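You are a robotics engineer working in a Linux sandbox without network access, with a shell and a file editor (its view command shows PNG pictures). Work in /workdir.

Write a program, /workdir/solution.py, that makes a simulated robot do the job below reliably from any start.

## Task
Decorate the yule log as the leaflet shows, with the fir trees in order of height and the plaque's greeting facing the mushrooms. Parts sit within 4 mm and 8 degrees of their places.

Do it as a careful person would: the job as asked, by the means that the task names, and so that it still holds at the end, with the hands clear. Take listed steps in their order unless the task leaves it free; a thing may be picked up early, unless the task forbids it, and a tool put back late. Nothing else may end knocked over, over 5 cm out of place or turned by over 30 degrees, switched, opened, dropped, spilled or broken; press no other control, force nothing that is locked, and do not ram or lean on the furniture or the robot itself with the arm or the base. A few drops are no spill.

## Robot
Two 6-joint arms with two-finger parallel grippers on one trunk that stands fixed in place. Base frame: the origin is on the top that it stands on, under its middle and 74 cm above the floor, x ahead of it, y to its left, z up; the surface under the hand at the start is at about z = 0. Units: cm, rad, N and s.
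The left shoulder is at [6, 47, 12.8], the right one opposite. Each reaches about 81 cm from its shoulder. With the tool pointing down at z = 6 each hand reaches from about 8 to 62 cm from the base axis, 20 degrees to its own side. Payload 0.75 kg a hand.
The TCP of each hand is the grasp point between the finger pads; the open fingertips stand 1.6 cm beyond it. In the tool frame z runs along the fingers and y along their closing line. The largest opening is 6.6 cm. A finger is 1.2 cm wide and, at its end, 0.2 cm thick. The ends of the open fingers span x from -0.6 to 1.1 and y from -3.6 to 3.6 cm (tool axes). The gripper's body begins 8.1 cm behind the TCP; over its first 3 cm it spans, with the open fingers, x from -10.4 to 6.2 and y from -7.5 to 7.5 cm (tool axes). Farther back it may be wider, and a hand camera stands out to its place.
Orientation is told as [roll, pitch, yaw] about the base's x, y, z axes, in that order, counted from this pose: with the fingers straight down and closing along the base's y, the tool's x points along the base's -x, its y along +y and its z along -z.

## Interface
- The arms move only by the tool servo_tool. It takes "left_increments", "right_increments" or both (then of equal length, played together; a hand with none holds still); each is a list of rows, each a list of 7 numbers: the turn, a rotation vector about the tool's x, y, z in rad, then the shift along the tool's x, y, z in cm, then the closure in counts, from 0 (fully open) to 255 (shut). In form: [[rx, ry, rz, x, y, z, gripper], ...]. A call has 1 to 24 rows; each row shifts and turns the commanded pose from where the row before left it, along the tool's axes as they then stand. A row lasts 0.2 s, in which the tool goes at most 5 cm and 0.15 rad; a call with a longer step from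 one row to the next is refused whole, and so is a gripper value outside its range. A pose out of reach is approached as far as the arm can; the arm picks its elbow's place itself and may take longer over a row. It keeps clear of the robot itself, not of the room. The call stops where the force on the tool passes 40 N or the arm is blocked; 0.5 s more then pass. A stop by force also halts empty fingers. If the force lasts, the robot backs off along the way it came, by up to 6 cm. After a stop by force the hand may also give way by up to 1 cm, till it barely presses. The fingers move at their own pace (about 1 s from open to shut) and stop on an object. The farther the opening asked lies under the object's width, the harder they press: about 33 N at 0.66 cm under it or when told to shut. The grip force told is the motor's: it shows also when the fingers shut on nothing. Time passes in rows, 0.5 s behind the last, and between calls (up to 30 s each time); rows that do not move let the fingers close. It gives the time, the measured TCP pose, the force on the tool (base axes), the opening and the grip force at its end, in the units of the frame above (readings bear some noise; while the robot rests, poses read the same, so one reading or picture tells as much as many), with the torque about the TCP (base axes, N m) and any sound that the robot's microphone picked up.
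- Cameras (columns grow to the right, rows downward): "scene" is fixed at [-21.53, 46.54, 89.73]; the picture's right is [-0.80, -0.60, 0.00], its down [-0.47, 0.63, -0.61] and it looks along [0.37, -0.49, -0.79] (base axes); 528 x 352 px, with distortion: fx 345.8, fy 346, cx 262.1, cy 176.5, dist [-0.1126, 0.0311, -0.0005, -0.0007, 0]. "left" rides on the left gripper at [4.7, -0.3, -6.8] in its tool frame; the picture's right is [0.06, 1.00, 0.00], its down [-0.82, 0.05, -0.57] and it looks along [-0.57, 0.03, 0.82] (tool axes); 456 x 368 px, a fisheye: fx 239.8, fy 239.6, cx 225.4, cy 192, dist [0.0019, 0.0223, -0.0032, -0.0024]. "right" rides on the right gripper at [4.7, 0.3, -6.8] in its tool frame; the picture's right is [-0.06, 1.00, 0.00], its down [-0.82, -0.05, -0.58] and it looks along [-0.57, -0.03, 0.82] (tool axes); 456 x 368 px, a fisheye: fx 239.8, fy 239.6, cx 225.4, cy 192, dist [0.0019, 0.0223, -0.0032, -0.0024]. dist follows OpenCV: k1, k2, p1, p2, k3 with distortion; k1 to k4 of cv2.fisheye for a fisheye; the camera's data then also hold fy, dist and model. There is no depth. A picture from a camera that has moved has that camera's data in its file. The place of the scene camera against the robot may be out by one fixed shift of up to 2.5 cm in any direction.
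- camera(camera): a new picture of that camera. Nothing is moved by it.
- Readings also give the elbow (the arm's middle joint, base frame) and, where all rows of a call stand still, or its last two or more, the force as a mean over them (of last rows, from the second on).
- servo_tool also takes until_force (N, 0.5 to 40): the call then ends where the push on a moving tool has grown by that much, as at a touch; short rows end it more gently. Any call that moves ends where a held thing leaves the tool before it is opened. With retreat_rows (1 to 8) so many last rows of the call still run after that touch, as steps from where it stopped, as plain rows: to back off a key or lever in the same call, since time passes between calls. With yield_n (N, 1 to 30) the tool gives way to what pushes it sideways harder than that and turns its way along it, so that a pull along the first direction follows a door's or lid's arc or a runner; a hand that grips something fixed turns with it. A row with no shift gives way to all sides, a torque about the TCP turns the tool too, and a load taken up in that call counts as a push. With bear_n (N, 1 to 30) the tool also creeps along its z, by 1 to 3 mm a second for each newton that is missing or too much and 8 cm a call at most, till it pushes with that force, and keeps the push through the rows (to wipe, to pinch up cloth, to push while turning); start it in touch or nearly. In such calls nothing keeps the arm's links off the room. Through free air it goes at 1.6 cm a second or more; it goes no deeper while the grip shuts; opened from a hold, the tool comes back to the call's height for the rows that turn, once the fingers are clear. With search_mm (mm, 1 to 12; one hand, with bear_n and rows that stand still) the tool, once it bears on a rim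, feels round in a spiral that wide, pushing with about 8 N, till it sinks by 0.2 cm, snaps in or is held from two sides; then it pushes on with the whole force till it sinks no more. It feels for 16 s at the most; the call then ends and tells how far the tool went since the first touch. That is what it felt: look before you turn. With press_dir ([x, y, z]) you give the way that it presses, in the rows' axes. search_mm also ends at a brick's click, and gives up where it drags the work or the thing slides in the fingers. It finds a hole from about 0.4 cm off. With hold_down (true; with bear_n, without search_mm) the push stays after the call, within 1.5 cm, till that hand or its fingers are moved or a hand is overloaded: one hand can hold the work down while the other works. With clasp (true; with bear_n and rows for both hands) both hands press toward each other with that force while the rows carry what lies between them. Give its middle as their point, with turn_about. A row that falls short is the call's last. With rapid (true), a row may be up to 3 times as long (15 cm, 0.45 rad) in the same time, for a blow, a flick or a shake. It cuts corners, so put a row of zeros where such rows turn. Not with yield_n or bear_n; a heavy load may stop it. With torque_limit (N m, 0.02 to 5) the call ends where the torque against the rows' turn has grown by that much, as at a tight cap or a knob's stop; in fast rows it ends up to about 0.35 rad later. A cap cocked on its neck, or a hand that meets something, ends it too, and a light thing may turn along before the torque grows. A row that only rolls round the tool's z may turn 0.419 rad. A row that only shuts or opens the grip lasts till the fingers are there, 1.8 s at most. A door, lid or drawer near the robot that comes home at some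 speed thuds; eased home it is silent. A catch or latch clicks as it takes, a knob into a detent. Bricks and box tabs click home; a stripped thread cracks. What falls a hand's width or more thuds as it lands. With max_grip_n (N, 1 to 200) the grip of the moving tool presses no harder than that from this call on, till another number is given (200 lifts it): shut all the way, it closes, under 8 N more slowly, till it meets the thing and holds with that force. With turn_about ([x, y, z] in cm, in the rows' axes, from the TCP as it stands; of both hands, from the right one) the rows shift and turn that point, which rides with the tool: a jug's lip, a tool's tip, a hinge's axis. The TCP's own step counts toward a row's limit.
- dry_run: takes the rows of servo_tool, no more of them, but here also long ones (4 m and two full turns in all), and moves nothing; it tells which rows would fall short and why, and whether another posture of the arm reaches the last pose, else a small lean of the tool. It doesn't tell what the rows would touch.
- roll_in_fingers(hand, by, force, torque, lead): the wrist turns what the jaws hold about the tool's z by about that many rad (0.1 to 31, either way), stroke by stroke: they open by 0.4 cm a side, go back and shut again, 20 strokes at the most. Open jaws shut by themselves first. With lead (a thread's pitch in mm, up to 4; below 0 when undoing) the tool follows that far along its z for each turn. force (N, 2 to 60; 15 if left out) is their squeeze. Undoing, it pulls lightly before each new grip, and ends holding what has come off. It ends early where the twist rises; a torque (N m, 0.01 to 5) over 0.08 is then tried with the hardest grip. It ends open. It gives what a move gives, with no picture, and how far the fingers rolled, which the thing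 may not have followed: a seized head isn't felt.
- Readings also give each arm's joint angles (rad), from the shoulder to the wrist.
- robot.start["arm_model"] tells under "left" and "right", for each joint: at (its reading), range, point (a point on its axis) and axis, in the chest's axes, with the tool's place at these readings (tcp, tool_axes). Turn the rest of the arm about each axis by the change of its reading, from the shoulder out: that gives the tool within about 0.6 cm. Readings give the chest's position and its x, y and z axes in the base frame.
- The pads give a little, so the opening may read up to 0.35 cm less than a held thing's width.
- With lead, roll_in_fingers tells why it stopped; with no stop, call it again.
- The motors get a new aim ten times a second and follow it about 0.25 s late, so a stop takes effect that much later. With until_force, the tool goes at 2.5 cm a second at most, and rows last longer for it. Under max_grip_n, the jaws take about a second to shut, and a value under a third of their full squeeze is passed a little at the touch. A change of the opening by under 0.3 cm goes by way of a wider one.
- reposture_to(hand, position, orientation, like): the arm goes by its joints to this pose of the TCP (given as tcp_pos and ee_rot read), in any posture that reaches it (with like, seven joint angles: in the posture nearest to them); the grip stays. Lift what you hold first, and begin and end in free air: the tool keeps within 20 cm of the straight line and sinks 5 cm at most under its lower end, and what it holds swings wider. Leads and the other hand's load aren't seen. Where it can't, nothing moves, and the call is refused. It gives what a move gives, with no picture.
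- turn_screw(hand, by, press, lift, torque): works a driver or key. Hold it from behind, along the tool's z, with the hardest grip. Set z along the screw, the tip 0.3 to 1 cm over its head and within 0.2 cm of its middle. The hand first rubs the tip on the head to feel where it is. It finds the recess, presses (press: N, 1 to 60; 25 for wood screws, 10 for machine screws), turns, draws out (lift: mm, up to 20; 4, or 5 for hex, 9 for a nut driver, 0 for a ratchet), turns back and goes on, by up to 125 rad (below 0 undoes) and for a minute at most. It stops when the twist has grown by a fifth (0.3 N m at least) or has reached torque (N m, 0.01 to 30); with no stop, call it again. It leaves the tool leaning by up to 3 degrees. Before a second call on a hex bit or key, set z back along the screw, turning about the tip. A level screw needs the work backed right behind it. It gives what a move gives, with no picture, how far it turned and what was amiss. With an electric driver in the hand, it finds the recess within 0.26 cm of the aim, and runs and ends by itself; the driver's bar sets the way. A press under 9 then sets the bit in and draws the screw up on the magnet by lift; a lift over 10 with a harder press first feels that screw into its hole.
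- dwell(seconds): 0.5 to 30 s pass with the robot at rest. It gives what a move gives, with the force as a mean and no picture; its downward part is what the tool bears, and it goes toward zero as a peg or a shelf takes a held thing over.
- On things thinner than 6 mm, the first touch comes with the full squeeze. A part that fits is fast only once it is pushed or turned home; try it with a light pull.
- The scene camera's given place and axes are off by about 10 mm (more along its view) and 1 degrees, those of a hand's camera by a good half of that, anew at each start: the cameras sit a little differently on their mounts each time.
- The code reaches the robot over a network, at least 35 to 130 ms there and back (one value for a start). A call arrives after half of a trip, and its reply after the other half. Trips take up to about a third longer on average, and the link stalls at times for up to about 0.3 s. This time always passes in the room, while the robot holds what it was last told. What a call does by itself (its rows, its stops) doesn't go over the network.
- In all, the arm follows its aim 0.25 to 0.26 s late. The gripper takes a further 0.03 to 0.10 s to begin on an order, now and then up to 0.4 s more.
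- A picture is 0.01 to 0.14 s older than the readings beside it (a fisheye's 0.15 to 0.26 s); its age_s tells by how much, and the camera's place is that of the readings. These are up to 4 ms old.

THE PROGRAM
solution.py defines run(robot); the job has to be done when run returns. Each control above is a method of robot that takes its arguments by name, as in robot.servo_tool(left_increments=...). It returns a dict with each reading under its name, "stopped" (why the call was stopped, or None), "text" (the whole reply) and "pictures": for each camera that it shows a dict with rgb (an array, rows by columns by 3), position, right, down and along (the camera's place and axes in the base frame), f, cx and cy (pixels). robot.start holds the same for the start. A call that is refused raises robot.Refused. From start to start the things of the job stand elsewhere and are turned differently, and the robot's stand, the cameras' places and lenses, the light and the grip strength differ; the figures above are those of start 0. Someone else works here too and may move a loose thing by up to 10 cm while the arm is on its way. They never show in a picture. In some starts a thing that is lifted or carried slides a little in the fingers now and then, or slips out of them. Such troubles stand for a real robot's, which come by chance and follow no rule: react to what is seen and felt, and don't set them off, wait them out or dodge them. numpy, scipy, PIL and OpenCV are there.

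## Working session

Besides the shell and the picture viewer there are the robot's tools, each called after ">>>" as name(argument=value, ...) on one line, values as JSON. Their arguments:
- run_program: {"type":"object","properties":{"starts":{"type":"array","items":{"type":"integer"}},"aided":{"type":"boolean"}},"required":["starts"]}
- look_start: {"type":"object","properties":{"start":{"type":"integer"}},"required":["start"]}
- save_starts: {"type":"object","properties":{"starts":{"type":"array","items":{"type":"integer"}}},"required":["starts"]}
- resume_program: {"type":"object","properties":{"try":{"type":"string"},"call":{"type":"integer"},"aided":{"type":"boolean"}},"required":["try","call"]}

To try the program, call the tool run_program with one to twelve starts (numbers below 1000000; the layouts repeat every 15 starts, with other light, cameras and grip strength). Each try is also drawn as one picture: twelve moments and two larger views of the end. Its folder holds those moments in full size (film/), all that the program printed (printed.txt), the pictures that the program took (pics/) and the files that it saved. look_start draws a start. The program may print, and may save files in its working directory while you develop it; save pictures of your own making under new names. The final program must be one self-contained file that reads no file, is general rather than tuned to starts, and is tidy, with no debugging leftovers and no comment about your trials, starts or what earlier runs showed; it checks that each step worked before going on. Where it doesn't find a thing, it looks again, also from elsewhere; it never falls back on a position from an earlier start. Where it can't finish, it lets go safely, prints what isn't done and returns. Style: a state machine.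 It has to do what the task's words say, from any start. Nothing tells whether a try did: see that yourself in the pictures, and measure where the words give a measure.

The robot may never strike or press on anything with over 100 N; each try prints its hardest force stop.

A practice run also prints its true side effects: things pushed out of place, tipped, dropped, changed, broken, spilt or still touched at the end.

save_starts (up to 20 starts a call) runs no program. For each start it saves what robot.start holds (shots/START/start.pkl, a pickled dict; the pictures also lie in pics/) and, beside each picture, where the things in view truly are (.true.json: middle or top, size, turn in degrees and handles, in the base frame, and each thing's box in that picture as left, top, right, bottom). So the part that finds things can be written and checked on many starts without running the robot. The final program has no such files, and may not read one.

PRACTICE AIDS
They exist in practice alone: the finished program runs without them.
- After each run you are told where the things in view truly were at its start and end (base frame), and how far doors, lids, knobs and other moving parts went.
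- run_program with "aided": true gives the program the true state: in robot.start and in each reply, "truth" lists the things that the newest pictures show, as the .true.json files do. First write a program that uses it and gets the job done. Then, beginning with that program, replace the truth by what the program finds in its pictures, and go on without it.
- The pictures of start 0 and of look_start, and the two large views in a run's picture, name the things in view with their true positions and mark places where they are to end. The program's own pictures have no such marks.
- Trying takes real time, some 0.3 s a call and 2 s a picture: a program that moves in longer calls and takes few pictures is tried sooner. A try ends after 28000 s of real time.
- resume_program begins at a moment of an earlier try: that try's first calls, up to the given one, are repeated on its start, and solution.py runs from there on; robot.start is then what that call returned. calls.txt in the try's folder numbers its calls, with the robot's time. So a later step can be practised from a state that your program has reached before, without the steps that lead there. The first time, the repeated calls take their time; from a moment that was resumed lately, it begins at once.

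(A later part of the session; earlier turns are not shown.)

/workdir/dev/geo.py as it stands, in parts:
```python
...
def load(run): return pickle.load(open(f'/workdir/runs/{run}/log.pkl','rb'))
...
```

```bash
cd /workdir && cat src/20_arm.py src/28_colour.py
```

```text
# ---------------------------------------------------------------- the arms

JOINTS = [0, 1, 3, 4, 5, 6]
FULL_GAP = 6.6
ROW_SHIFT, ROW_TURN, ROWS_PER_CALL = 4.0, 0.13, 24
FRICTION_LAG = np.array([2.0, 17.0, 6.0, 3.0, 3.0, 3.0]) * 1e-3
JOINT_STEP = 1.2e-3


class Chain:
    """Kinematics of one arm, with its calibration: six joint offsets and three sags."""

    def __init__(self, start, name):
        model = start["arm_model"][name]
        chest = np.array(start["chest position"])
        self.home = np.array(model["at"])[JOINTS]
        self.limits = np.array(model["range"])[JOINTS]
        self.points = np.array(model["point"])[JOINTS] + chest
        self.axes = unit(np.array(model["axis"])[JOINTS])
        self.tool = pose(chest + model["tcp"], Rotation.from_matrix(np.transpose(model["tool_axes"])).as_rotvec())
        self.calibration = np.zeros(9)

    def frames(self, q):
        """The tool's pose, and each joint's axis and point, at the joint angles q."""
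        T, link = np.eye(4), np.eye(4)
        axes, points = np.empty((6, 3)), np.empty((6, 3))
        for i in range(6):
            axes[i] = T[:3, :3] @ self.axes[i]
            points[i] = T[:3, :3] @ self.points[i] + T[:3, 3]
            link[:3, :3] = cv2.Rodrigues(self.axes[i] * (q[i] - self.home[i]))[0]
            link[:3, 3] = self.points[i] - link[:3, :3] @ self.points[i]
            T = T @ link
        return T @ self.tool, axes, points

    def read_pose(self, q):
        return self.frames(q)[0]

    def errors(self, q, calibration=None):
        """How far the joints truly stand from their readings q."""
        calibration = self.calibration if calibration is None else calibration
        T, axes, points = self.frames(q)
        masses = ((0.8, points[2]), (0.6, points[4]), (1.0, T[:3, 3] - 12 * T[:3, 2]))
        out = calibration[:6].copy()
        for k, joint in enumerate((1, 2, 4)):
            lever = sum(mass * (at - points[joint]) for mass, at in masses[k:])
            out[joint] -= calibration[6 + k] * (axes[joint, 0] * lever[1] - axes[joint, 1] * lever[0]) / 100
        return out

    def true_pose(self, q, calibration=None):
        return self.read_pose(q + self.errors(q, calibration))

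    def solve(self, goal, q):
        """Joint angles near q that read as the goal, or None."""
        q = np.array(q, float)
        weight = np.array([1, 1, 1, 20, 20, 20.0])
        for _ in range(40):
            T, axes, points = self.frames(q)
            miss = weight * np.r_[goal[:3, 3] - T[:3, 3], cv2.Rodrigues(goal[:3, :3] @ T[:3, :3].T)[0].ravel()]
            if np.abs(miss).max() < 1e-3:
                return q
            J = np.vstack([np.cross(axes, T[:3, 3] - points).T, axes.T]) * weight[:, None]
            step = np.linalg.solve(J.T @ J + 0.05 * np.eye(6), J.T @ miss)
            q += step * min(1.0, 0.4 / np.abs(step).max())
        return None

    def solve_true(self, goal, q):
        """Joint readings near q at which the tool truly is at the goal, or None."""
        true = self.solve(goal, q)
        return None if true is None else true - self.errors(true - self.calibration[:6])

    def posture(self, goal):
        """Joint readings for the goal with the elbow up and the wrist bent down, or None."""
        wrist = goal[:3, 3] - 20 * goal[:3, 2] - self.points[1]
        if np.linalg.norm(wrist) > 60:
            return None
        home = self.points[4] - self.points[1]
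        waist = self.home[0] + self.axes[0, 2] * wrap(np.arctan2(wrist[1], wrist[0]) - np.arctan2(home[1], home[0]))
        q = np.array([waist, 0.0, 1.7, 0.0, 1.3, 0.0])
        T, axes, _ = self.frames(q)
        q[5] = np.arctan2(np.cross(T[:3, 1], goal[:3, 1]) @ axes[5], T[:3, 1] @ goal[:3, 1])
        q = self.solve_true(goal, q)
        if q is None:
            return None
        q[5] = wrap(q[5])
        return q if self.allows(q) and q[4] > 0.3 else None

    def allows(self, q, margin=0.06):
        return bool(np.all(q > self.limits[:, 0] + margin) and np.all(q < self.limits[:, 1] - margin) and q[2] > 0.38)


class Arm:
    """Moves one arm to true poses, making up for the friction and softness of its joints."""

    def __init__(self, robot, name):
        self.robot, self.name = robot, name
        self.chain = Chain(robot.start, name)
        self.q = self.chain.home.copy()
        self.take(robot.start)
        self.aim = self.q.copy()
        self.bias = np.zeros(6)
        self.lag = FRICTION_LAG.copy()
        self.way = np.zeros(6)
        self.closure = 0

    def take(self, reply):
        read = pose(reply[self.name + "_tcp_pos"], Rotation.from_euler("xyz", reply[self.name + "_ee_rot"]).as_rotvec())
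        angles = np.array(reply[self.name + "_joint angles"])[JOINTS]
        q = self.chain.solve(read @ TOOL_DOWN, angles)
        self.q = angles if q is None else q
        self.gap = reply[self.name + "_finger_gap"]

    @property
    def pose(self):
        return self.chain.true_pose(self.q)

    def line(self, goal, end=None, start=None, step=ROW_SHIFT):
        """Joint readings along a straight line to the goal; end is its posture where that is far off."""
        q = self.q if start is None else start
        end = self.chain.solve_true(goal, q) if end is None else end
        if end is None or not self.chain.allows(end, 0.02):
            return None
        first, origin = q, self.chain.true_pose(q)[:3, 3]
        count = int(np.ceil(max(np.linalg.norm(goal[:3, 3] - origin) / step, np.abs(end - q).max() / 0.2, 1)))
        path = []
        for share in np.arange(1, count) / count:
            T = self.chain.true_pose(first + share * (end - first))
            T[:3, 3] = origin + share * (goal[:3, 3] - origin)
            q = self.chain.solve_true(T, first + share * (end - first))
            if q is None or not self.chain.allows(q, 0.02):
                return None
            path.append(q)
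        return path + [end]

    def rows(self, aims):
        """Rows of servo_tool that lead from the present aim through the given ones."""
        rows, last = [], self.aim
        for aim in aims:
            for pieces in range(1, 40):
                poses = [self.chain.read_pose(last + (aim - last) * k / pieces) for k in range(pieces + 1)]
                steps = np.array([to_twist(inverse(a) @ b) for a, b in zip(poses, poses[1:])])
                if (np.linalg.norm(steps[:, :3], axis=1).max() < 4.9
                        and np.linalg.norm(steps[:, 3:], axis=1).max() < ROW_TURN):
                    break
            rows += [[*map(float, s[3:]), *map(float, s[:3]), self.closure] for s in steps]
            last = aim
        return rows

    def send(self, rows, **options):
        for k in range(0, len(rows), ROWS_PER_CALL):
            reply = self.robot.servo_tool(**{self.name + "_increments": rows[k:k + ROWS_PER_CALL]}, **options)
            self.take(reply)
            if reply["stopped"]:
                self.forget_aim()
                raise Trouble(f"the {self.name} arm was stopped: {reply['stopped']}")

    def forget_aim(self):
        self.aim, self.way, self.bias = self.q.copy(), np.zeros(6), np.zeros(6)

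    def follow(self, path, free=True, **options):
        """Goes through the joint readings of a path. In free air the joints' lag is learnt from it."""
        aims, last, offset = [], self.q, self.aim - self.q
        travel = np.zeros(6)
        for q in path:
            way = np.where(np.abs(q - last) > JOINT_STEP, np.sign(q - last), 0)
            turned = (way != 0) & (way != self.way)
            far = np.abs(q - last) > 0.02
            offset = np.where(turned | far, self.bias + way * self.lag, offset)
            travel = np.where(turned, 0, travel) + np.abs(q - last)
            self.way = np.where(way != 0, way, self.way)
            last = np.where(way != 0, q, last)
            aims.append(last + offset)
        self.send(self.rows(aims), **options)
        self.aim = aims[-1]
        if not free:
            return
        if np.linalg.norm(self.chain.read_pose(path[-1])[:3, 3] - self.chain.read_pose(self.q)[:3, 3]) > 2.2:
            self.forget_aim()
            raise Trouble(f"the {self.name} arm fell short")
        surprise = np.where(travel > 0.012, self.aim - self.q - self.bias - self.way * self.lag, 0)
        self.bias += 0.45 * surprise
        self.lag = np.clip(self.lag + 0.15 * surprise * self.way, 0.3 * FRICTION_LAG, 2.0 * FRICTION_LAG)

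    def go(self, goal, step=ROW_SHIFT, free=True):
        path = self.line(goal, step=step)
        if path is None:
            raise Trouble(f"the {self.name} arm cannot reach its goal")
        self.follow(path, free)

    def settle(self, goal, within=0.12, tries=4):
        """Goes to the goal and corrects until the readings are that near to it."""
        for _ in range(tries):
            miss = to_twist(inverse(goal) @ self.pose)
            if np.linalg.norm(miss[:3]) < within and np.linalg.norm(miss[3:]) < 0.012 + within / 20:
                return
            self.go(goal, step=2.0)

    def set_gap(self, gap, **options):
        self.closure = int(round(255 * np.clip(1 - gap / FULL_GAP, 0, 1)))
        self.send([[0, 0, 0, 0, 0, 0, self.closure]], **options)


# ---------------------------------------------------------------- colours

TABLE_GREY = 100.0


def ramp(values, low, high):
    return np.clip((values - low) / (high - low), 0, 1)


def colour_layer(rgb, colour):
    """For each pixel of a balanced picture, from 0 to 1, how much it has that colour."""
    red, green, blue = np.log(rgb + 8).transpose(2, 0, 1)
    warm, yellow, light = red - green, green - blue, rgb.mean(axis=2) / TABLE_GREY
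    if colour in ("gold", "not gold"):
        gold = (ramp(yellow + 0.3 * ramp(light, 1.4, 1.9), 0.25, 0.5) * ramp(yellow, 0.04, 0.1)
                * ramp(rgb[..., 1] / TABLE_GREY, 0.45, 0.8))
        return gold if colour == "gold" else 1 - gold
    return {
        "dark": lambda: ramp(rgb.max(axis=2) / TABLE_GREY, 0.8, 0.45),
        "white": lambda: ramp(rgb[..., 1] / TABLE_GREY, 0.4, 1.6),
        "green": lambda: ramp(-warm, 0.08, 0.35),
        "red": lambda: ramp(warm - 0.5 * yellow, 0.15, 0.55) * ramp(rgb[..., 0] / TABLE_GREY, 0.2, 0.45),
        "pale": lambda: ramp(yellow, 0.03, 0.07) * ramp(yellow, 0.45, 0.3) * ramp(warm, 0.24, 0.16) * ramp(light, 0.5, 0.8),
        "cream": lambda: ramp(yellow, 0.04, 0.11) * ramp(yellow, 0.45, 0.3) * ramp(warm, 0.24, 0.16) * ramp(light, 0.4, 0.7),
        "ivory": lambda: ramp(yellow, 0.12, 0.2) * ramp(yellow, 0.5, 0.35) * ramp(warm, 0.26, 0.18) * ramp(light, 0.45, 0.75),
        "brown": lambda: ramp(warm, 0.12, 0.26) * ramp(yellow - warm, 0.5, 0.3) * ramp(warm - yellow, 0.5, 0.3),
        "wood": lambda: ramp(warm, 0.1, 0.2) * ramp(warm, 0.45, 0.33) * ramp(yellow, 0.2, 0.32) * ramp(yellow, 0.7, 0.55),
    }[colour]()
```

```bash
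cd /workdir && cat src/30_vision.py
```

```text
# ---------------------------------------------------------------- seeing

class Picture:
    """A picture of a hand's camera, with the colours balanced so that the table is grey."""

    def __init__(self, data, eye, q, gap):
        self.eye, self.q, self.gap = eye, q, gap
        self.raw = data["rgb"].astype(np.float32)
        self.focal, self.centre = np.array([data["f"], data["fy"]]), np.array([data["cx"], data["cy"]])
        self.bend = np.r_[1.0, data["dist"]]
        self.size = np.array(self.raw.shape[1::-1])
        self.refresh()

    def refresh(self):
        """Takes up the camera's present calibration."""
        self.tool = self.eye.chain.true_pose(self.q)
        self.pose = self.tool @ self.eye.mount
        self.fingers = fingers_of(self.tool, self.gap)
        self.rgb = cv2.GaussianBlur(self.raw * self.eye.gain.astype(np.float32), (0, 0), 0.7)
        self.layers = {}

    def layer(self, colour):
        if colour not in self.layers:
            self.layers[colour] = colour_layer(self.rgb, colour).astype(np.float32)
        return self.layers[colour]

    def project(self, points):
        local = apply(inverse(self.pose), points)
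        off = np.hypot(local[..., 0], local[..., 1]) + 1e-9
        angle = np.minimum(np.arctan2(off, local[..., 2]), 1.5)
        scale = angle * np.polyval(self.bend[::-1], angle ** 2) / off
        return self.centre + self.focal * local[..., :2] * scale[..., None]

    def rays(self, pixels):
        flat = (np.asarray(pixels, float) - self.centre) / self.focal
        off = np.linalg.norm(flat, axis=-1, keepdims=True) + 1e-9
        angle = off
        for _ in range(6):
            angle = off / np.polyval(self.bend[::-1], angle ** 2)
        return np.concatenate([flat / off * np.sin(angle), np.cos(angle)], axis=-1) @ self.pose[:3, :3].T

    def on_level(self, pixels, height):
        rays = self.rays(pixels)
        return self.pose[:3, 3] + rays * ((height - self.pose[2, 3]) / np.minimum(rays[..., 2:], -1e-3))

    def shows(self, pixels, margin=4):
        inside = np.all((pixels > margin) & (pixels < self.size - 1 - margin), axis=-1)
        return inside & (np.linalg.norm(pixels - self.centre, axis=-1) < 250 - margin)

    def first_met(self, pixels, things):
        """The distance, the thing's number and the colour of what each pixel's ray meets first."""
        rays = self.rays(pixels)
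        depth, owner = np.full(len(rays), np.inf), np.full(len(rays), -1)
        colour = np.full(len(rays), None)
        for number, thing in enumerate(things):
            eye, local = apply(inverse(thing.pose), self.pose[:3, 3]), rays @ thing.pose[:3, :3]
            for solid in thing.shape.solids:
                met = solid.depth(eye, local)
                nearer = met < depth
                depth[nearer], owner[nearer], colour[nearer] = met[nearer], number, solid.colour
        return depth, owner, colour

    def sees(self, points, things=()):
        """Which points lie in the picture with nothing in front of them."""
        pixels = self.project(points)
        depth = self.first_met(pixels, [*self.fingers, *things])[0]
        return self.shows(pixels) & (depth > np.linalg.norm(points - self.pose[:3, 3], axis=1) - 0.2)


def sample(image, pixels):
    flat = pixels.reshape(-1, pixels.shape[-2], 2).astype(np.float32)
    values = cv2.remap(image, flat[..., 0], flat[..., 1], cv2.INTER_CUBIC, borderMode=cv2.BORDER_REPLICATE)
    return values.reshape(pixels.shape[:-1] + image.shape[2:])


class Edges:
    """The points on a thing's outline and marks that a picture should show, in the thing's frame."""

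    def __init__(self, picture, thing, others=(), spacing=4.0, hidden=True):
        self.picture = picture
        eye = apply(inverse(thing.pose), picture.pose[:3, 3])
        parts = [(*solid.outline(eye, spacing / picture.focal[0]), solid.colour)
                 for solid in thing.shape.solids if solid.colour]
        parts = [(*part[:3], np.full(len(part[0]), part[3], object), np.ones(len(part[0]), bool)) for part in parts]
        if thing.shape.marks:
            parts.append((*thing.shape.marks, np.zeros(len(thing.shape.marks[0]), bool)))
        points, tangents, outward, colours, outline = (np.concatenate(column) for column in zip(*parts))
        pixels = picture.project(apply(thing.pose, points))
        along = picture.project(apply(thing.pose, points + 0.01 * tangents)) - pixels
        normals = unit(along[:, ::-1] * (1, -1))
        away = picture.project(apply(thing.pose, points + 0.01 * unit(outward))) - pixels
        normals *= np.sign((normals * away).sum(axis=1, keepdims=True))
        keep = picture.shows(pixels)
        if hidden and keep.any():
            k = np.flatnonzero(keep)
            things = [thing, *picture.fingers, *others]
            probes = np.concatenate([pixels[k] + by * normals[k] for by in (-1.5, 0.5, 3.0)])
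            depth, owner, colour = (v.reshape(3, -1) for v in picture.first_met(probes, things))
            distance = np.linalg.norm(points[k] - eye, axis=1)
            inside = (owner[0] == 0) & (colour[0] == colours[k])
            clear = np.all((depth[1:] > distance - np.where(owner[1:] == 0, 0.9, 0.1)) & (colour[1:] != colours[k]), axis=0)
            clear &= (colours[k] != "not gold") | (colour[2] == "gold")
            open_mark = np.all((depth > distance - 1.2) & ((owner == 0) | (depth > distance)), axis=0)
            keep[k] = np.where(outline[k], inside & clear, open_mark)
        self.points, self.colours = points[keep], colours[keep]
        self.pixels, self.normals = pixels[keep], normals[keep]
        self.distances = np.linalg.norm(self.points - eye, axis=1)

    def across(self, pixels):
        """Each point's own layer at the given pixels (points along the last axis but one)."""
        values = np.zeros(pixels.shape[:-1])
        for colour in set(self.colours):
            k = self.colours == colour
            values[..., k] = sample(self.picture.layer(colour), pixels[..., k, :])
        return values

    def measure(self, reach):
        """How many pixels outward, up to reach, each edge truly lies, and whether it was found."""
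        if not len(self.points):
            return np.zeros(0), np.zeros(0, bool)
        steps = np.arange(-reach - 3, reach + 3.01, 0.5)
        pixels = self.pixels + steps[:, None, None] * self.normals
        rgb, share = sample(self.picture.rgb, pixels), self.across(pixels)
        slope = np.linalg.norm(rgb[2:] - rgb[:-2], axis=-1)[3:-3]
        fall = np.maximum(share[:-8] - share[8:], share[2:-6] - share[6:-2])
        steps = steps[4:-4]
        before, here, after = slope[:-2], slope[1:-1], slope[2:]
        good = (here >= before) & (here >= after) & (here > 2.5) & (fall[1:-1] > 0.25)
        score = good * fall[1:-1] * np.sqrt(here) * np.exp(-0.5 * (steps[1:-1, None] / reach) ** 2)
        best = score.argmax(axis=0), np.arange(len(self.points))
        bend = np.minimum(before[best] - 2 * here[best] + after[best], -1e-6)
        return steps[1:-1][best[0]] + 0.25 * (before[best] - after[best]) / bend, score[best] > 0

    def agreement(self, poses, slack):
        """For each pose of the thing, from -1 to 1, how well the colours change within slack of its edges."""
        if len(self.points) < 5:
            return np.zeros(len(poses))
        scores, by = [], np.maximum(2.0, 0.8 * slack * self.picture.focal[0] / self.distances)[:, None]
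        for chunk in np.array_split(poses, 1 + len(poses) // 2000):
            pixels = self.picture.project(np.einsum("kij,nj->kni", chunk[:, :3, :3], self.points) + chunk[:, None, :3, 3])
            fall = self.across(pixels - by * self.normals) - self.across(pixels + by * self.normals)
            scores.append((fall * self.picture.shows(pixels)).mean(axis=1))
        return np.concatenate(scores)


class Fit:
    """A thing's pose drawn onto its edges in a picture.

    spread says how far the pose may be from the given one: shifts and turns along the axes of the
    pivot, a pose that is the thing's own if none is given.
    """

    def __init__(self, picture, thing, spread, reaches=(8, 5, 3, 2), others=(), pivot=None, hidden=True, begin=None):
        self.pivot = thing.pose if pivot is None else pivot
        self.local = inverse(self.pivot) @ thing.pose
        stiffness = 1 / np.square(spread)
        self.twist = np.zeros(6) if begin is None else to_twist(inverse(self.pivot) @ begin @ inverse(self.local))
        for reach in reaches:
            edges = Edges(picture, Thing(thing.shape, self.moved(self.twist)), others, hidden=hidden)
            offsets, found = edges.measure(reach)
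            points, normals = edges.points[found], edges.normals[found]
            seen = edges.pixels[found] + offsets[found, None] * normals

            def misses(twist):
                return ((picture.project(apply(self.moved(twist), points)) - seen) * normals).sum(axis=1)

            miss = misses(self.twist)
            J = np.array([(misses(self.twist + 1e-5 * axis) - miss) / 1e-5 for axis in np.eye(6)]).T
            step = np.zeros(6)
            for scale in np.maximum(reach / np.array([1.0, 2.0, 3.0, 4.0]), 0.5):
                weight = 1 / (1 + ((miss + J @ step) / scale) ** 2) / (2 * scale) ** 2
                self.information = J.T @ (J * weight[:, None])
                step = np.linalg.solve(self.information + np.diag(stiffness), -J.T @ (weight * miss) - stiffness * self.twist)
            self.twist = self.twist + step
        self.pose = self.moved(self.twist)
        self.expected = len(edges.points)
        self.matched = int((np.abs(miss + J @ step) < 1.3).sum())
        self.share = self.matched / max(self.expected, 1)
        self.doubt = np.sqrt(np.diag(np.linalg.inv(self.information + np.diag(stiffness))))

    def moved(self, twist):
        return self.pivot @ from_twist(twist) @ self.local

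    def holds(self, count=12, share=0.55):
        return self.matched >= count and self.share >= share


def slid(pictures, thing, reach, step, turns=(0.0,), others=()):
    """The pose, of those slid and turned on the table around the thing's, that suits the pictures best."""
    slides = np.arange(-reach, reach + 1e-6, step)
    best, best_pose = -1.0, thing.pose
    for turn in turns:
        turned = Thing(thing.shape, pose(thing.pose[:3, 3], (0, 0, turn)) @ shifted(thing.pose, -thing.pose[:3, 3]))
        poses = np.array([shifted(turned.pose, (x, y, 0)) for x in slides for y in slides])
        scores = sum(Edges(picture, turned, others, spacing=6.0).agreement(poses, step) for picture in pictures)
        if scores.max() > best:
            best, best_pose = scores.max(), poses[scores.argmax()]
    return best_pose, best / len(pictures)


def blobs(picture, colour, height, level=0.5):
    """The patches of a colour, largest first, each as its points on the level of that height."""
    mask = cv2.morphologyEx((picture.layer(colour) > level).astype(np.uint8), cv2.MORPH_OPEN, np.ones((3, 3)))
    count, labels, stats, _ = cv2.connectedComponentsWithStats(mask)
    out = []
    for label in 1 + np.argsort(-stats[1:, cv2.CC_STAT_AREA]):
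        if stats[label, cv2.CC_STAT_AREA] >= 20:
            out.append(picture.on_level(np.argwhere(labels == label)[:, ::-1], height))
    return out


class Eye:
    """A hand's camera: its place on the hand and its colour balance."""

    MOUNTS = {"left": [4.522, -0.289, -6.846, -0.4932, -0.4657, 1.4595],
              "right": [4.532, 0.29, -6.85, -0.4741, -0.503, 1.574]}

    def __init__(self, name, chain):
        self.name, self.chain = name, chain
        self.mount = from_twist(self.MOUNTS[name])
        self.gain = np.ones(3)

    def balance(self, pictures):
        """Takes the table, the commonest thing around the robot's foot, for grey."""
        floor = np.array([(x, y, 0) for x in range(0, 24) for y in range(-36, 37)], float)
        colours = np.vstack([sample(p.raw, p.project(floor[p.sees(floor)])[None])[0] for p in pictures
                             if p.sees(floor).any()])
        plain = colours[(np.ptp(colours, axis=1) < 0.25 * colours.max(axis=1)) & (colours.min(axis=1) > 45)]
        self.gain = TABLE_GREY / np.median(plain, axis=0)

    def find_mount(self, pictures):
        """Finds the camera's place on the hand from the open fingers' edges."""
        nominal = from_twist(self.MOUNTS[self.name])
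        spread = np.array([0.4, 0.4, 0.5, 0.008, 0.008, 0.008])
        information, pull = np.diag(1 / spread ** 2), np.zeros(6)
        fits = []
        for picture in pictures:
            self.mount = nominal
            picture.refresh()
            fingers = Thing(finger_edges(FULL_GAP), picture.tool)
            fits.append(Fit(picture, fingers, spread, (40, 30, 20, 12, 8, 5, 3, 2, 2), pivot=picture.pose, hidden=False))
        for fit in fits:
            if fit.matched > 0.8 * max(other.matched for other in fits):
                information += fit.information
                pull += (fit.information + np.diag(1 / spread ** 2)) @ fit.twist
        self.mount = nominal @ inverse(from_twist(np.linalg.solve(information, pull)))
        return max(fit.share for fit in fits)
```

```bash
cd /workdir && cat src/35_finding.py; cat dev/lib.py; cat dev/exp5.py; cat dev/t11.py
```

```text
# ---------------------------------------------------------------- finding things

TABLE_AREA = np.array([[-7.0, -56.0], [46.0, 56.0]])


def on_table(points):
    return np.all((points[..., :2] > TABLE_AREA[0]) & (points[..., :2] < TABLE_AREA[1]), axis=-1)


def upright(T, height=0.0):
    return flat_pose(T[0, 3], T[1, 3], yaw_of(T), height)


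def search_log(picture, others=()):
    """The log's pose from one picture, with nothing known of its place."""
    gold = [points for points in blobs(picture, "gold", BOARD_TOP) if len(points) > 250 and on_table(points).all()]
    if not gold:
        return None
    guess = Thing(LOG, flat_pose(*np.median(np.vstack(gold[:2]), axis=0)[:2] + (3, 0)))
    guess.pose, _ = slid([picture], guess, 12, 0.8, np.radians(np.arange(-24, 25, 4)), others)
    return refit_log(picture, guess.pose, 1.5, others)


def refit_log(picture, near, reach, others=()):
    """The log's fit with all six freedoms, as seen by a camera that may be some degrees out."""
    guess = Thing(LOG, near)
    guess.pose, _ = slid([picture], guess, reach, 0.3, np.radians(np.arange(-8, 9, 2)), others)
    fit = Fit(picture, guess, (2, 2, 1.5, 0.06, 0.06, 0.06), (10, 8, 6, 4, 3, 2, 2), others)
    return fit if fit.holds(80, 0.6) else None


def calibrate(sightings):
    """Finds the arms' joint offsets and sags, and the log's pose, from (picture, fit) pairs of the log."""
    chains = list({picture.eye.name: picture.eye.chain for picture, _ in sightings}.values())
    unexplained = np.diag(np.square([0.07, 0.07, 0.07, 0.003, 0.003, 0.003]))
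    views = []
    for picture, fit in sightings:
        doubt = np.linalg.inv(fit.information + np.eye(6)) + unexplained
        views.append((picture, inverse(picture.pose) @ fit.pose, np.linalg.cholesky(np.linalg.inv(doubt)).T))
    spread = np.tile([0.035] * 6 + [0.015] * 3, len(chains))

    def misses(v):
        out = [v[3:] / spread]
        for picture, seen, weight in views:
            k = 3 + 9 * chains.index(picture.eye.chain)
            tool = picture.eye.chain.true_pose(picture.q, v[k:k + 9])
            out.append(weight @ to_twist(inverse(tool @ picture.eye.mount @ seen) @ flat_pose(*v[:3])))
        return np.concatenate(out)

    first = sightings[0][1].pose
    best = least_squares(misses, np.r_[first[0, 3], first[1, 3], yaw_of(first), 0 * spread], loss="soft_l1", f_scale=2.0)
    for k, chain in enumerate(chains):
        chain.calibration = best.x[3 + 9 * k:12 + 9 * k]
    return flat_pose(*best.x[:3]), np.sqrt((best.fun[len(spread):].reshape(-1, 6) ** 2).mean(axis=1))


ON_TABLE = (0.6, 0.6, 0.12, 0.004, 0.004, 0.05)


def refit(picture, thing, others, reach=0.0, spread=ON_TABLE, turns=(0.0,)):
    """The fit of a thing that rests about where it is thought to be."""
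    near = slid([picture], thing, reach, 0.25, turns, others)[0] if reach else thing.pose
    return Fit(picture, Thing(thing.shape, near), spread, (6, 4, 3, 2), others)


def find_leaflet(pictures, log):
    """The leaflet stands behind the log; its foot and sides are searched for there."""
    guess = Thing(LEAFLET, log.pose @ pose((14, 0, 0)))
    for reach, step, turns in ((14, 1.0, np.arange(-12, 13, 3)), (1.5, 0.3, np.arange(-2, 3))):
        guess.pose, score = slid(pictures, guess, reach, step, np.radians(turns), [log])
    return guess if score > 0.3 else None


def free_of(point, things, margin=0.0):
    return bool(on_table(point)) and all(thing.distance(point) > margin for thing in things)


def find_holder(pictures, shape, others):
    """The rack or the block, by its colour and outline; it may be turned end for end."""
    best = None
    for picture in pictures:
        for points in blobs(picture, shape.colour, shape.height)[:6]:
            points = points[on_table(points)][::3]
            for other in others:
                points = points[other.distance(points) > 0.5]
            if len(points) < 150:
                continue
            centre, sides, angle = cv2.minAreaRect(points[:, :2].astype(np.float32))
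            if not (12 < max(sides) < 25 and 4.5 < min(sides) < 14):
                continue
            guess = Thing(shape, flat_pose(*centre, np.radians(angle + 90 * (sides[0] > sides[1]))))
            guess.pose, _ = slid([picture], guess, 2.4, 0.4, np.radians([-8, -4, 0, 4, 8]), others)
            fit = refit(picture, guess, others)
            if fit.holds(40, 0.45) and (best is None or fit.matched * fit.share > best.matched * best.share):
                best = fit
    return None if best is None else Thing(shape, upright(best.pose))


def find_in_holder(pictures, holder, shapes, pitch, floor, others):
    """Which of the shapes stands in which of a holder's three places, and just where."""
    places = [holder.pose @ pose((0, k * pitch, floor)) for k in (-1, 0, 1)]
    near = sorted(pictures, key=lambda p: -p.sees(np.array([T[:3, 3] for T in places]), others).sum()
                  + np.linalg.norm(p.pose[:3, 3] - holder.middle) / 100)[:3]

    def suits(order):
        things = [Thing(shape, T) for shape, T in zip(order, places)]
        return sum(slid([p], thing, 0.4, 0.2, others=[holder, *others, *(t for t in things if t is not thing)])[1]
                   for thing in things for p in near)

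    things = [Thing(shape, T) for shape, T in zip(max(set(itertools.permutations(shapes)), key=suits), places)]
    found = []
    for thing in things:
        rest = [holder, *others, *(t for t in things if t is not thing)]
        fit = max((refit(p, thing, rest, spread=(0.4, 0.25, 0.1, 0.004, 0.004, 0.02)) for p in near),
                  key=lambda f: f.matched * f.share)
        if fit.holds(10, 0.5):
            found.append(Thing(thing.shape, upright(fit.pose, floor)))
    return found


def find_standing(pictures, shape, others):
    """All things of a round shape that stand on the table."""
    fits = []
    for picture in pictures:
        for points in blobs(picture, shape.colour, shape.height / 2):
            middle = np.median(points, axis=0)
            size = np.percentile(np.linalg.norm(points - middle, axis=1), 90)
            if not (0.5 * shape.radius < size < 2.2 * shape.radius and free_of(middle, others, 0.5)
                    and np.linalg.norm(middle - picture.pose[:3, 3]) < 50 and picture.sees(middle[None], others)[0]):
                continue
            fit = refit(picture, Thing(shape, flat_pose(*middle[:2])), others, reach=0.75)
            if fit.holds(10, 0.7):
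                fits.append(fit)
    found = []
    for fit in sorted(fits, key=lambda f: -f.matched * f.share):
        if all(np.linalg.norm(fit.pose[:2, 3] - thing.pose[:2, 3]) > 1.8 * shape.radius for thing in found):
            found.append(Thing(shape, upright(fit.pose)))
    return found


def lettering(pictures, plaque, side, others):
    """How much dark writing shows on one face of the plaque, or None if no picture shows that face."""
    face = apply(plaque.pose, [(x, side * 0.26, z) for x in np.linspace(-2.2, 2.2, 40) for z in np.linspace(1.7, 3.5, 16)])
    best, most = None, 250
    for picture in pictures:
        if picture.sees(face[::13], [plaque, *others]).all() and side * apply(inverse(plaque.pose), picture.pose[:3, 3])[1] > 1:
            pixels = picture.project(face)
            area = cv2.contourArea(cv2.convexHull(pixels.astype(np.float32)))
            if area > most / 2:
                light = sample(picture.rgb[..., 1], pixels[None])[0].reshape(40, 16)
                best, most = float(np.std(light / np.median(light, axis=0))), 2 * area
    return best
import pickle,warnings,sys;sys.path.insert(0,'/workdir/dev')
from sol import *
import sol
from geo import grid
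np.set_printoptions(precision=2,suppress=True,linewidth=170)
def overlay(p,things,box=None,s=1,others=(),reach=3,hidden=True,text='',gamma=.75):
    if box is None: box=(0,0,456,368)
    if len(box)==3:
        c=p.project(np.array(box[0]));box=(int(np.clip(c[0]-box[1],0,456-2*box[1])),int(np.clip(c[1]-box[2],0,368-2*box[2])),box[1],box[2]);box=(box[0],box[1],box[0]+2*box[2],box[1]+2*box[3])
    im=np.clip(255*(np.clip(p.raw*p.eye.gain/255,0,1))**gamma,0,255).astype(np.uint8)
    im=cv2.resize(np.ascontiguousarray(im[box[1]:box[3],box[0]:box[2],::-1]),None,fx=s,fy=s,interpolation=cv2.INTER_CUBIC)
    for t in things:
        e=Edges(p,t,[o for o in list(things)+list(others) if o is not t],hidden=hidden);d,f=e.measure(reach)
        for u,dd,ff in zip(e.pixels,d,f):
            cv2.circle(im,tuple(np.round(((u-box[:2]+.5)*s-.5)*16).astype(int).tolist()),int(16*(.6 if s<2 else 1.1)),(255,255,0) if ff and abs(dd)<1.3 else (0,140,255) if ff else (255,0,255),-1,cv2.LINE_AA,4)
    cv2.putText(im,text,(2,11),0,.4,(0,255,255))
    return im
def survey(s,run='007'):
    st,L=pickle.load(open(f'/workdir/runs/{run}_start{s}/log.pkl','rb'))
    eyes={c:Eye(c,Chain(st,c)) for c in('left','right')};P={c:[] for c in eyes};truth={}
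    for t,c,r,l in L:
        p=Picture(r['pictures'][c],eyes[c],l['q'],l['gap']);p.tag=t;p.truth=r['truth'];P[c].append(p)
        for x in r['truth']: truth[(x['name'],tuple(x['centre']))]=x
    return eyes,P,list(truth.values())
from scipy.spatial import cKDTree
def allpts(shape,eye,sp):
    P=[s.outline(eye,sp)[0] for s in shape.solids if s.colour]
    if shape.marks:P.append(shape.marks[0].astype(float))
    return np.vstack(P)
def bundle(build,G,keys,views,reaches=(3,3,2,2,2),prior=.5):
    """views: dicts p,pose(prior),spread,others; x=twist"""
    for v in views: v.setdefault('x',np.zeros(6))
    for h in reaches:
        sh=build(G);alt=[build({**G,k:G[k]+2e-3}) for k in keys];nk=len(keys);A=np.eye(nk)/prior**2;b=np.zeros(nk);rs=[]
        for v in views:
            p=v['p'];mv=lambda x:v['pose']@from_twist(x);T=mv(v['x']);e=Edges(p,Thing(sh,T),v.get('others',()),spacing=3.);d,f=e.measure(h)
            if f.sum()<8: v['K']=None;continue
            X,n,r=e.points[f].astype(float),e.normals[f],-d[f];eye=apply(inverse(T),p.pose[:3,3]);u=e.pixels[f];J=[]
            for a in alt:
                Y=allpts(a,eye,3/p.focal[0]);dd,i=cKDTree(Y).query(X);J.append(np.where(dd<.03,((p.project(apply(T,Y[i]))-u)*n).sum(1)/2e-3,0))
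            J=np.array(J).T;K=np.array([((p.project(apply(mv(v['x']+1e-5*a),X))-u)*n).sum(1)/1e-5 for a in np.eye(6)]).T
            w=1/(1+(r/max(h/4,.5))**2);S=1/np.square(v['spread']);H=np.linalg.inv(K.T@(K*w[:,None])+np.diag(S));B=J.T@(K*w[:,None]);g=-K.T@(w*r)-S*v['x']
            A+=J.T@(J*w[:,None])-B@H@B.T;b+=-J.T@(w*r)-B@H@g;v['K']=(H,B,g);rs.append(r)
        x=np.linalg.solve(A,b)
        for k,dx in zip(keys,x):G[k]+=dx
        for v in views:
            if v['K']: H,B,g=v['K'];v['x']=v['x']+H@(g-B.T@x)
    sd=np.sqrt(np.diag(np.linalg.inv(A)))
    print('med',round(np.median(abs(np.concatenate(rs))),3),' '.join(f'{k}={G[k]:.3f}({s:.3f})' for k,s in zip(keys,sd)))
def calibrated(s):
    eyes,P,tr=survey(s);C=pickle.load(open('/workdir/dev/cal.pkl','rb'))[s]
    for c,e in eyes.items():
        e.mount,e.gain,e.chain.calibration=C[c]
        for p in P[c]:p.refresh()
    return eyes,P,tr,C['log']
def true_things(tr):
    out=[]
    for x in tr:
        n=x['name'];c=x['centre'];y=np.radians(x['yaw']);z=x['foot_top_z'][0]
        sh={'chocolate end plate':PLATE,'greeting plaque':PLAQUE,'tall fir tree':TREES[0],'medium fir tree':TREES[1],'small fir tree':TREES[2],'mushroom stem':STEM,'mushroom cap':CAP,'yule log':LOG,'tree block':BLOCK,'chocolate rack':RACK,'yule log leaflet':LEAFLET}[n]
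        T=flat_pose(c[0],c[1],y+(0 if sh is PLAQUE else np.pi/2),z)
        if sh is LEAFLET:T=T@pose((-6.8,0,0))
        out.append(Thing(sh,T))
    return out
def oldrun(run,s):
    eyes,P,tr,lg=calibrated(s);out=[]
    for d in pickle.load(open(f'/workdir/runs/{run}/log.pkl','rb')):
        c=d[1]
        if c=='scene' or len(d)<4 or not d[3]:continue
        e=eyes[c];r=d[3];read=pose(r[c+"_tcp_pos"],Rotation.from_euler("xyz",r[c+"_ee_rot"]).as_rotvec())
        q=e.chain.solve(read@TOOL_DOWN,np.array(r[c+"_joint angles"])[JOINTS]);p=Picture(d[2]['pictures'][c],e,q,r[c+'_finger_gap']);p.tag=d[0];out.append(p)
    return out,true_things(tr)
def wire(im,p,t,box=(0,0),s=1,col=(0,255,0)):
    eye=apply(inverse(t.pose),p.pose[:3,3])
    for so in t.shape.solids:
        for u in p.project(apply(t.pose,so.outline(eye,3/240/s)[0])):
            if abs(u).max()<600: cv2.circle(im,tuple(np.round((u-box[:2]+.5)*s-.5).astype(int).tolist()),0 if s<2 else 1,col,-1)
    return im

import pickle
LOG=[]
def snap(robot,A,tag=''):
    time.sleep(.3); r=robot.camera(camera=A.name); LOG.append((tag,A.name,r,dict(q=A.q,gap=A.gap)))
def travel(A,T):
    q=A.chain.posture(T)
    if q is None: print('no posture',A.name,T[:3,3]);return False
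    p=A.line(T,q);A.follow(p);return True
def run(robot):
    L,R=Arm(robot,'left'),Arm(robot,'right')
    for A,s in((L,1),(R,-1)):
        A.go(shifted(A.pose,[-7,0,4]))
        travel(A,tool_pose([18,36*s,28],-70*s,-10));snap(robot,A,'survey')
    for A,s in((L,1),(R,-1)):
        for tag,p,h,t in(('survey',[14,22,28],-90,-10),('log',[18,8,24],-90,-5),('log',[19,-2,24],-170,-5),('log',[15,4,22],-10,0),('log',[18,4,19],-70,22),('leaflet',[17,14,25],0,5),('survey',[12,28,24],0,-5)):
            if travel(A,tool_pose([p[0],p[1]*s,p[2]],h*s,t)): snap(robot,A,tag)
    pickle.dump((robot.start,LOG),open('log.pkl','wb'))
from lib import *
def err(t,T):
    c=min((x for x in T if x.shape is t.shape),key=lambda x:np.linalg.norm(x.pose[:3,3]-t.pose[:3,3]));d=t.pose[:2,3]-c.pose[:2,3]
    return f"{t.shape.kind}:{10*np.linalg.norm(d):.0f}"+(f"/{np.degrees(wrap(2*(yaw_of(t.pose)-yaw_of(c.pose)))/2):.0f}" if t.shape.kind in('plate','plaque','rack','block','leaflet') else '')
for s in range(12):
    e,P,tr,lg=calibrated(s);T=true_things(tr);log=Thing(LOG,lg);t0=time.time()
    lf=find_leaflet([P[c][k] for c in P for k in(3,4)],log);O=[log,lf];out=[lf]
    rack=find_holder(P['left'],RACK,O);blk=find_holder(P['right'],BLOCK,O);out+=[rack,blk]
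    a=find_in_holder(P['left'],rack,[PLATE,PLATE,PLAQUE],5.5,.6,O);b=find_in_holder(P['right'],blk,TREES,6.6,.6,O);O+=[rack,blk]+a+b
    st=find_standing(P['left'],STEM,O);cp=find_standing(P['right'],CAP,O)
    pl=[t for t in T if t.shape is PLAQUE][0];mine=[t for t in a if t.shape is PLAQUE][0];sg=np.sign(mine.pose[:3,0]@pl.pose[:3,0])
    print(s,' '.join(err(t,T) for t in out+a+b+st+cp),[None if v is None else round(v,3) for v in[lettering(P['left']+P['right'],mine,k*sg,[o for o in O if o is not mine]) for k in(-1,1)]],round(time.time()-t0))
```

```bash
cd /workdir && ls start0/pics pics view shots/7 shots/7/pics runs/007_start7 runs/007_start7/* | head -100; cat mont.py; cat dev/exp6.py; cat dev/t10.py
```

```text
runs/007_start7/calls.txt
runs/007_start7/film.png
runs/007_start7/log.pkl
runs/007_start7/printed.txt
runs/007_start7/solution.py

pics:

runs/007_start7:
calls.txt
film
film.png
log.pkl
pics
printed.txt
solution.py

runs/007_start7/film:
00_0s.png
01_5s.png
02_11s.png
03_18s.png
04_24s.png
05_30s.png
06_35s.png
07_43s.png
08_48s.png
09_54s.png
10_59s.png
11_59s.png

runs/007_start7/pics:
000_left.json
000_left.png
000_right.json
000_right.png
000_scene.json
000_scene.png
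004_left.json
004_left.png
008_right.json
008_right.png
010_left.json
010_left.png
012_left.json
012_left.png
015_left.json
015_left.png
019_left.json
019_left.png
022_left.json
022_left.png
024_left.json
024_left.png
027_left.json
027_left.png
029_right.json
029_right.png
031_right.json
031_right.png
034_right.json
034_right.png
038_right.json
038_right.png
041_right.json
041_right.png
043_right.json
043_right.png
046_right.json
046_right.png

shots/7:
pics
start.pkl

shots/7/pics:
000_left.json
000_left.png
000_left.true.json
000_right.json
000_right.png
000_right.true.json
000_scene.json
000_scene.png
000_scene.true.json

start0/pics:
000_left.json
000_left.png
000_right.json
000_right.png
000_scene.json
000_scene.png

view:
a.png
b.png
import sys, cv2, numpy as np
def mont(files, out, cols=3, scale=1.0, crop=None):
    ims=[]
    for f in files:
        im=cv2.imread(f)
        if crop: im=im[crop[1]:crop[3],crop[0]:crop[2]]
        im=cv2.resize(im,None,fx=scale,fy=scale,interpolation=cv2.INTER_CUBIC)
        cv2.putText(im,f[-28:],(3,12),0,0.4,(0,255,255),1)
        ims.append(im)
    h=max(i.shape[0] for i in ims); w=max(i.shape[1] for i in ims)
    rows=(len(ims)+cols-1)//cols
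    M=np.zeros((rows*h,cols*w,3),np.uint8)
    for k,i in enumerate(ims):
        M[k//cols*h:k//cols*h+i.shape[0],k%cols*w:k%cols*w+i.shape[1]]=i
    cv2.imwrite(out,M)
if __name__=='__main__':
    mont(sys.argv[4:],sys.argv[1],int(sys.argv[2]),float(sys.argv[3]))

import pickle
def travel(A,T):
    q=A.chain.posture(T);p=A.line(T,q);A.follow(p)
def run(robot):
    L,R=Arm(robot,'left'),Arm(robot,'right')
    for A,s in((L,1),(R,-1)):
        A.go(shifted(A.pose,[-7,0,4]));travel(A,tool_pose([18,30*s,26],-50*s,0))
    out=[];texts={}
    def probe(A,T,via):
        q=A.chain.posture(T);q1=A.chain.posture(via)
        if q is None or q1 is None:return '.'
        p=A.line(via,q1)
        if p is None: return ':'
        P=[A.chain.read_pose(x) for x in [A.aim]+p[1::3]+[q1,q]];S=[to_twist(inverse(a)@b) for a,b in zip(P,P[1:])]
        r=robot.dry_run(**{A.name+'_increments':[[*map(float,s[3:]),*map(float,s[:3]),0] for s in S]});t=r['text'].split('truth')[0][:400]
        out.append((A.name,T,q,t,len(S)))
        if 'every row' in t:return 'O'
        texts[t[-60:]]=t;return 'x'
    for xy in((2.9,-34.5),(0.1,-34.2),(10.9,-32.7),(14.2,-35),(3.6,-13.4)):
        for t in(-15,0,15,30):
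            print(xy,t,''.join(probe(R,tool_pose([*xy,2],h,t),tool_pose([xy[0]+1,xy[1]+3,12],h,t)) for h in range(-90,270,20)))
    for xy in((2,8.3),(11.4,.3),(11.4,-10.7)):
        for t in(0,15,30):
            print(xy,t,''.join(probe(L,tool_pose([*xy,3],h,t),tool_pose([xy[0]+1,xy[1]+2,14],h,t)) for h in range(-270,90,20)))
    for t in list(texts.values())[:8]:print(t)
    pickle.dump((robot.start,out),open('log.pkl','wb'))
from lib import *
from scipy.optimize import differential_evolution
st,rows=pickle.load(open('self.pkl','rb'));ch={c:Chain(st,c) for c in('left','right')}
print(ch['right'].points,ch['right'].frames(rows[100][2])[2])
def pts(x,y,z,s=1.): 
    g=[np.linspace(*(v if np.ndim(v) else(-v,v)),max(2,int(np.ptp(v if np.ndim(v) else(-v,v))/s)+1)) for v in(x,y,z)];return np.array(list(itertools.product(*g)))
parts=dict(bar=pts((-2.2,2.2),7.6,(-9.5,-7)),body=pts(3,3,(-20,-9),1.5),fing=np.vstack([s.corners+(0,k*3.3,0) for k,f in FINGERS.items() for s in f.solids]),stalk=pts((3,6.2),1,(-8.8,-6.8)))
def seg(P,a,b):
    t=np.clip((P-a)@(b-a)/((b-a)@(b-a)),0,1);return np.linalg.norm(P-a-t[:,None]*(b-a),axis=1).min()
for c in('right','left'):
    R=[r for r in rows if r[0]==c and (c=='left' or r[1][1,3]<-20)];y=np.array([r[3] for r in R]);F={}
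    for _,T,q,ok in R:
        T,ax,J=ch[c].frames(q)
        for n,P in parts.items():
            W=apply(T,P)
            for m,(a,b) in (dict(base5=(J[1]*[1,1,0],J[1]*[1,1,0]+[0,0,5]),base=(J[1]*[1,1,0],J[1]),sh=(J[1]-.01,J[1]),up=(J[1],J[2]),fore=(J[2],J[2]+.4*(J[4]-J[2]))) if c=='right' else dict(mast=(np.zeros(3),np.r_[0,0,60.]),m13=(np.zeros(3),np.r_[0,0,13.]),m5=(np.zeros(3),np.r_[0,0,4.]))).items():
                F.setdefault((n,m),[]).append(seg(W,a,b))
        if c=='left':F.setdefault(('fore','mast'),[]).append(seg(np.linspace(J[2],J[4],30),np.zeros(3),np.r_[0,0,60.]))
    print(c,len(y),y.sum())
    for k,v in F.items():
        v=np.array(v);m=np.sort(v[y])[:3];print(k,'ok min',m,'fails explained',(v[~y]<m[1]).sum(),'/',(~y).sum())
```

View /workdir/start0/pics/000_scene.png

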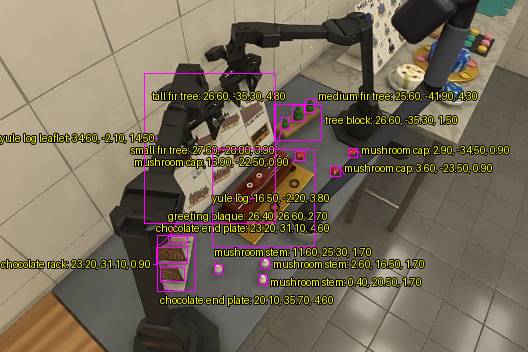

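```bash
cd /workdir && python mont.py view/a.png 3 1.0 runs/007_start7/pics/0{04,10,12,19,22,24,08,29,38}_*.png; python - <<'E'
import sys;sys.path.insert(0,'dev')
from lib import *
import json,glob
for s in (0,7):
    seen={}
    for f in glob.glob(f'shots/{s}/pics/*.true.json'):
        d=json.load(open(f))
        for x in (d if isinstance(d,list) else d.get('things',d)):
            seen[(x['name'],tuple(x['centre']))]=x
    for x in seen.values(): print(s,{k:v for k,v in x.items() if k!='box'})
E
```

```text
0 {'name': 'chocolate end plate', 'centre': [20.1, 35.7, 4.6], 'size': [0.6, 8.0, 8.0], 'yaw': -55.0, 'tilt': 0, 'foot_top_z': [0.6, 8.6]}
0 {'name': 'chocolate end plate', 'centre': [23.2, 31.1, 4.6], 'size': [0.6, 8.0, 8.0], 'yaw': -55.0, 'tilt': 0, 'foot_top_z': [0.6, 8.6]}
0 {'name': 'greeting plaque', 'centre': [26.4, 26.6, 2.7], 'size': [6.1, 0.5, 4.2], 'yaw': 35.0, 'tilt': 0, 'foot_top_z': [0.6, 4.8]}
0 {'name': 'tall fir tree', 'centre': [26.6, -35.3, 4.8], 'size': [4.1, 4.1, 8.3], 'yaw': 81.0, 'tilt': 0, 'foot_top_z': [0.6, 8.9]}
0 {'name': 'medium fir tree', 'centre': [25.6, -41.9, 4.3], 'size': [3.5, 3.5, 7.4], 'yaw': 81.0, 'tilt': 0, 'foot_top_z': [0.6, 8.0]}
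0 {'name': 'small fir tree', 'centre': [27.6, -28.8, 3.9], 'size': [2.8, 2.8, 6.5], 'yaw': 81.0, 'tilt': 0, 'foot_top_z': [0.6, 7.1]}
0 {'name': 'mushroom stem', 'centre': [0.4, 20.5, 1.7], 'size': [2.1, 2.1, 3.3], 'yaw': 91.0, 'tilt': 0, 'foot_top_z': [0.0, 3.3]}
0 {'name': 'mushroom cap', 'centre': [3.6, -23.5, 0.9], 'size': [3.4, 3.4, 1.8], 'yaw': 105.0, 'tilt': 0, 'foot_top_z': [0.0, 1.8]}
0 {'name': 'mushroom stem', 'centre': [11.6, 25.3, 1.7], 'size': [2.1, 2.1, 3.3], 'yaw': 114.0, 'tilt': 0, 'foot_top_z': [0.0, 3.3]}
0 {'name': 'mushroom cap', 'centre': [16.9, -22.5, 0.9], 'size': [3.4, 3.4, 1.8], 'yaw': 101.0, 'tilt': 0, 'foot_top_z': [0.0, 1.8]}
0 {'name': 'mushroom stem', 'centre': [2.6, 16.5, 1.7], 'size': [2.1, 2.1, 3.3], 'yaw': 102.0, 'tilt': 0, 'foot_top_z': [0.0, 3.3]}
0 {'name': 'mushroom cap', 'centre': [2.9, -34.5, 0.9], 'size': [3.4, 3.4, 1.8], 'yaw': 72.0, 'tilt': 0, 'foot_top_z': [0.0, 1.8]}
0 {'name': 'yule log leaflet', 'centre': [34.6, -2.1, 14.5], 'size': [42.0, 13.6, 29.0], 'yaw': -90.0, 'tilt': 0, 'foot_top_z': [0.0, 29.0]}
0 {'name': 'yule log', 'centre': [16.5, -2.2, 3.8], 'size': [32.0, 16.0, 7.6], 'yaw': -90.0, 'tilt': 0, 'foot_top_z': [0.0, 7.6]}
0 {'name': 'tree block', 'centre': [26.6, -35.3, 1.5], 'size': [19.0, 6.0, 3.0], 'yaw': -99.0, 'tilt': 0, 'foot_top_z': [0.0, 3.0]}
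0 {'name': 'chocolate rack', 'centre': [23.2, 31.1, 0.9], 'size': [16.0, 9.0, 1.8], 'yaw': -55.0, 'tilt': 0, 'foot_top_z': [0.0, 1.8]}
7 {'name': 'chocolate end plate', 'centre': [17.7, 37.2, 4.6], 'size': [0.6, 8.0, 8.0], 'yaw': -93.0, 'tilt': 0, 'foot_top_z': [0.6, 8.6]}
7 {'name': 'chocolate end plate', 'centre': [17.4, 31.7, 4.6], 'size': [0.6, 8.0, 8.0], 'yaw': -93.0, 'tilt': 0, 'foot_top_z': [0.6, 8.6]}
7 {'name': 'greeting plaque', 'centre': [17.1, 26.2, 2.7], 'size': [6.1, 0.5, 4.2], 'yaw': -3.0, 'tilt': 0, 'foot_top_z': [0.6, 4.8]}
7 {'name': 'tall fir tree', 'centre': [20.2, -31.2, 4.8], 'size': [4.1, 4.1, 8.3], 'yaw': 104.0, 'tilt': 0, 'foot_top_z': [0.6, 8.9]}
7 {'name': 'medium fir tree', 'centre': [21.8, -37.6, 4.3], 'size': [3.5, 3.5, 7.4], 'yaw': 104.0, 'tilt': 0, 'foot_top_z': [0.6, 8.0]}
7 {'name': 'small fir tree', 'centre': [18.6, -24.8, 3.9], 'size': [2.8, 2.8, 6.5], 'yaw': 104.0, 'tilt': 0, 'foot_top_z': [0.6, 7.1]}
7 {'name': 'mushroom stem', 'centre': [-0.5, 20.9, 1.7], 'size': [2.1, 2.1, 3.3], 'yaw': 126.0, 'tilt': 0, 'foot_top_z': [0.0, 3.3]}
7 {'name': 'mushroom cap', 'centre': [4.1, -17.2, 0.9], 'size': [3.4, 3.4, 1.8], 'yaw': 68.0, 'tilt': 0, 'foot_top_z': [0.0, 1.8]}
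7 {'name': 'mushroom stem', 'centre': [9.0, 27.8, 1.7], 'size': [2.1, 2.1, 3.3], 'yaw': 121.0, 'tilt': 0, 'foot_top_z': [0.0, 3.3]}
7 {'name': 'mushroom cap', 'centre': [10.9, -32.7, 0.9], 'size': [3.4, 3.4, 1.8], 'yaw': 52.0, 'tilt': 0, 'foot_top_z': [0.0, 1.8]}
7 {'name': 'mushroom stem', 'centre': [9.1, 21.5, 1.7], 'size': [2.1, 2.1, 3.3], 'yaw': 118.0, 'tilt': 0, 'foot_top_z': [0.0, 3.3]}
7 {'name': 'mushroom cap', 'centre': [2.4, -34.3, 0.9], 'size': [3.4, 3.4, 1.8], 'yaw': 88.0, 'tilt': 0, 'foot_top_z': [0.0, 1.8]}
7 {'name': 'yule log leaflet', 'centre': [36.2, -8.0, 14.5], 'size': [42.0, 13.6, 29.0], 'yaw': -88.0, 'tilt': 0, 'foot_top_z': [0.0, 29.0]}
7 {'name': 'yule log', 'centre': [16.5, -2.2, 3.8], 'size': [32.0, 16.0, 7.6], 'yaw': -90.0, 'tilt': 0, 'foot_top_z': [0.0, 7.6]}
7 {'name': 'tree block', 'centre': [20.2, -31.2, 1.5], 'size': [19.0, 6.0, 3.0], 'yaw': -76.0, 'tilt': 0, 'foot_top_z': [0.0, 3.0]}
7 {'name': 'chocolate rack', 'centre': [17.4, 31.7, 0.9], 'size': [16.0, 9.0, 1.8], 'yaw': -93.0, 'tilt': 0, 'foot_top_z': [0.0, 1.8]}
```

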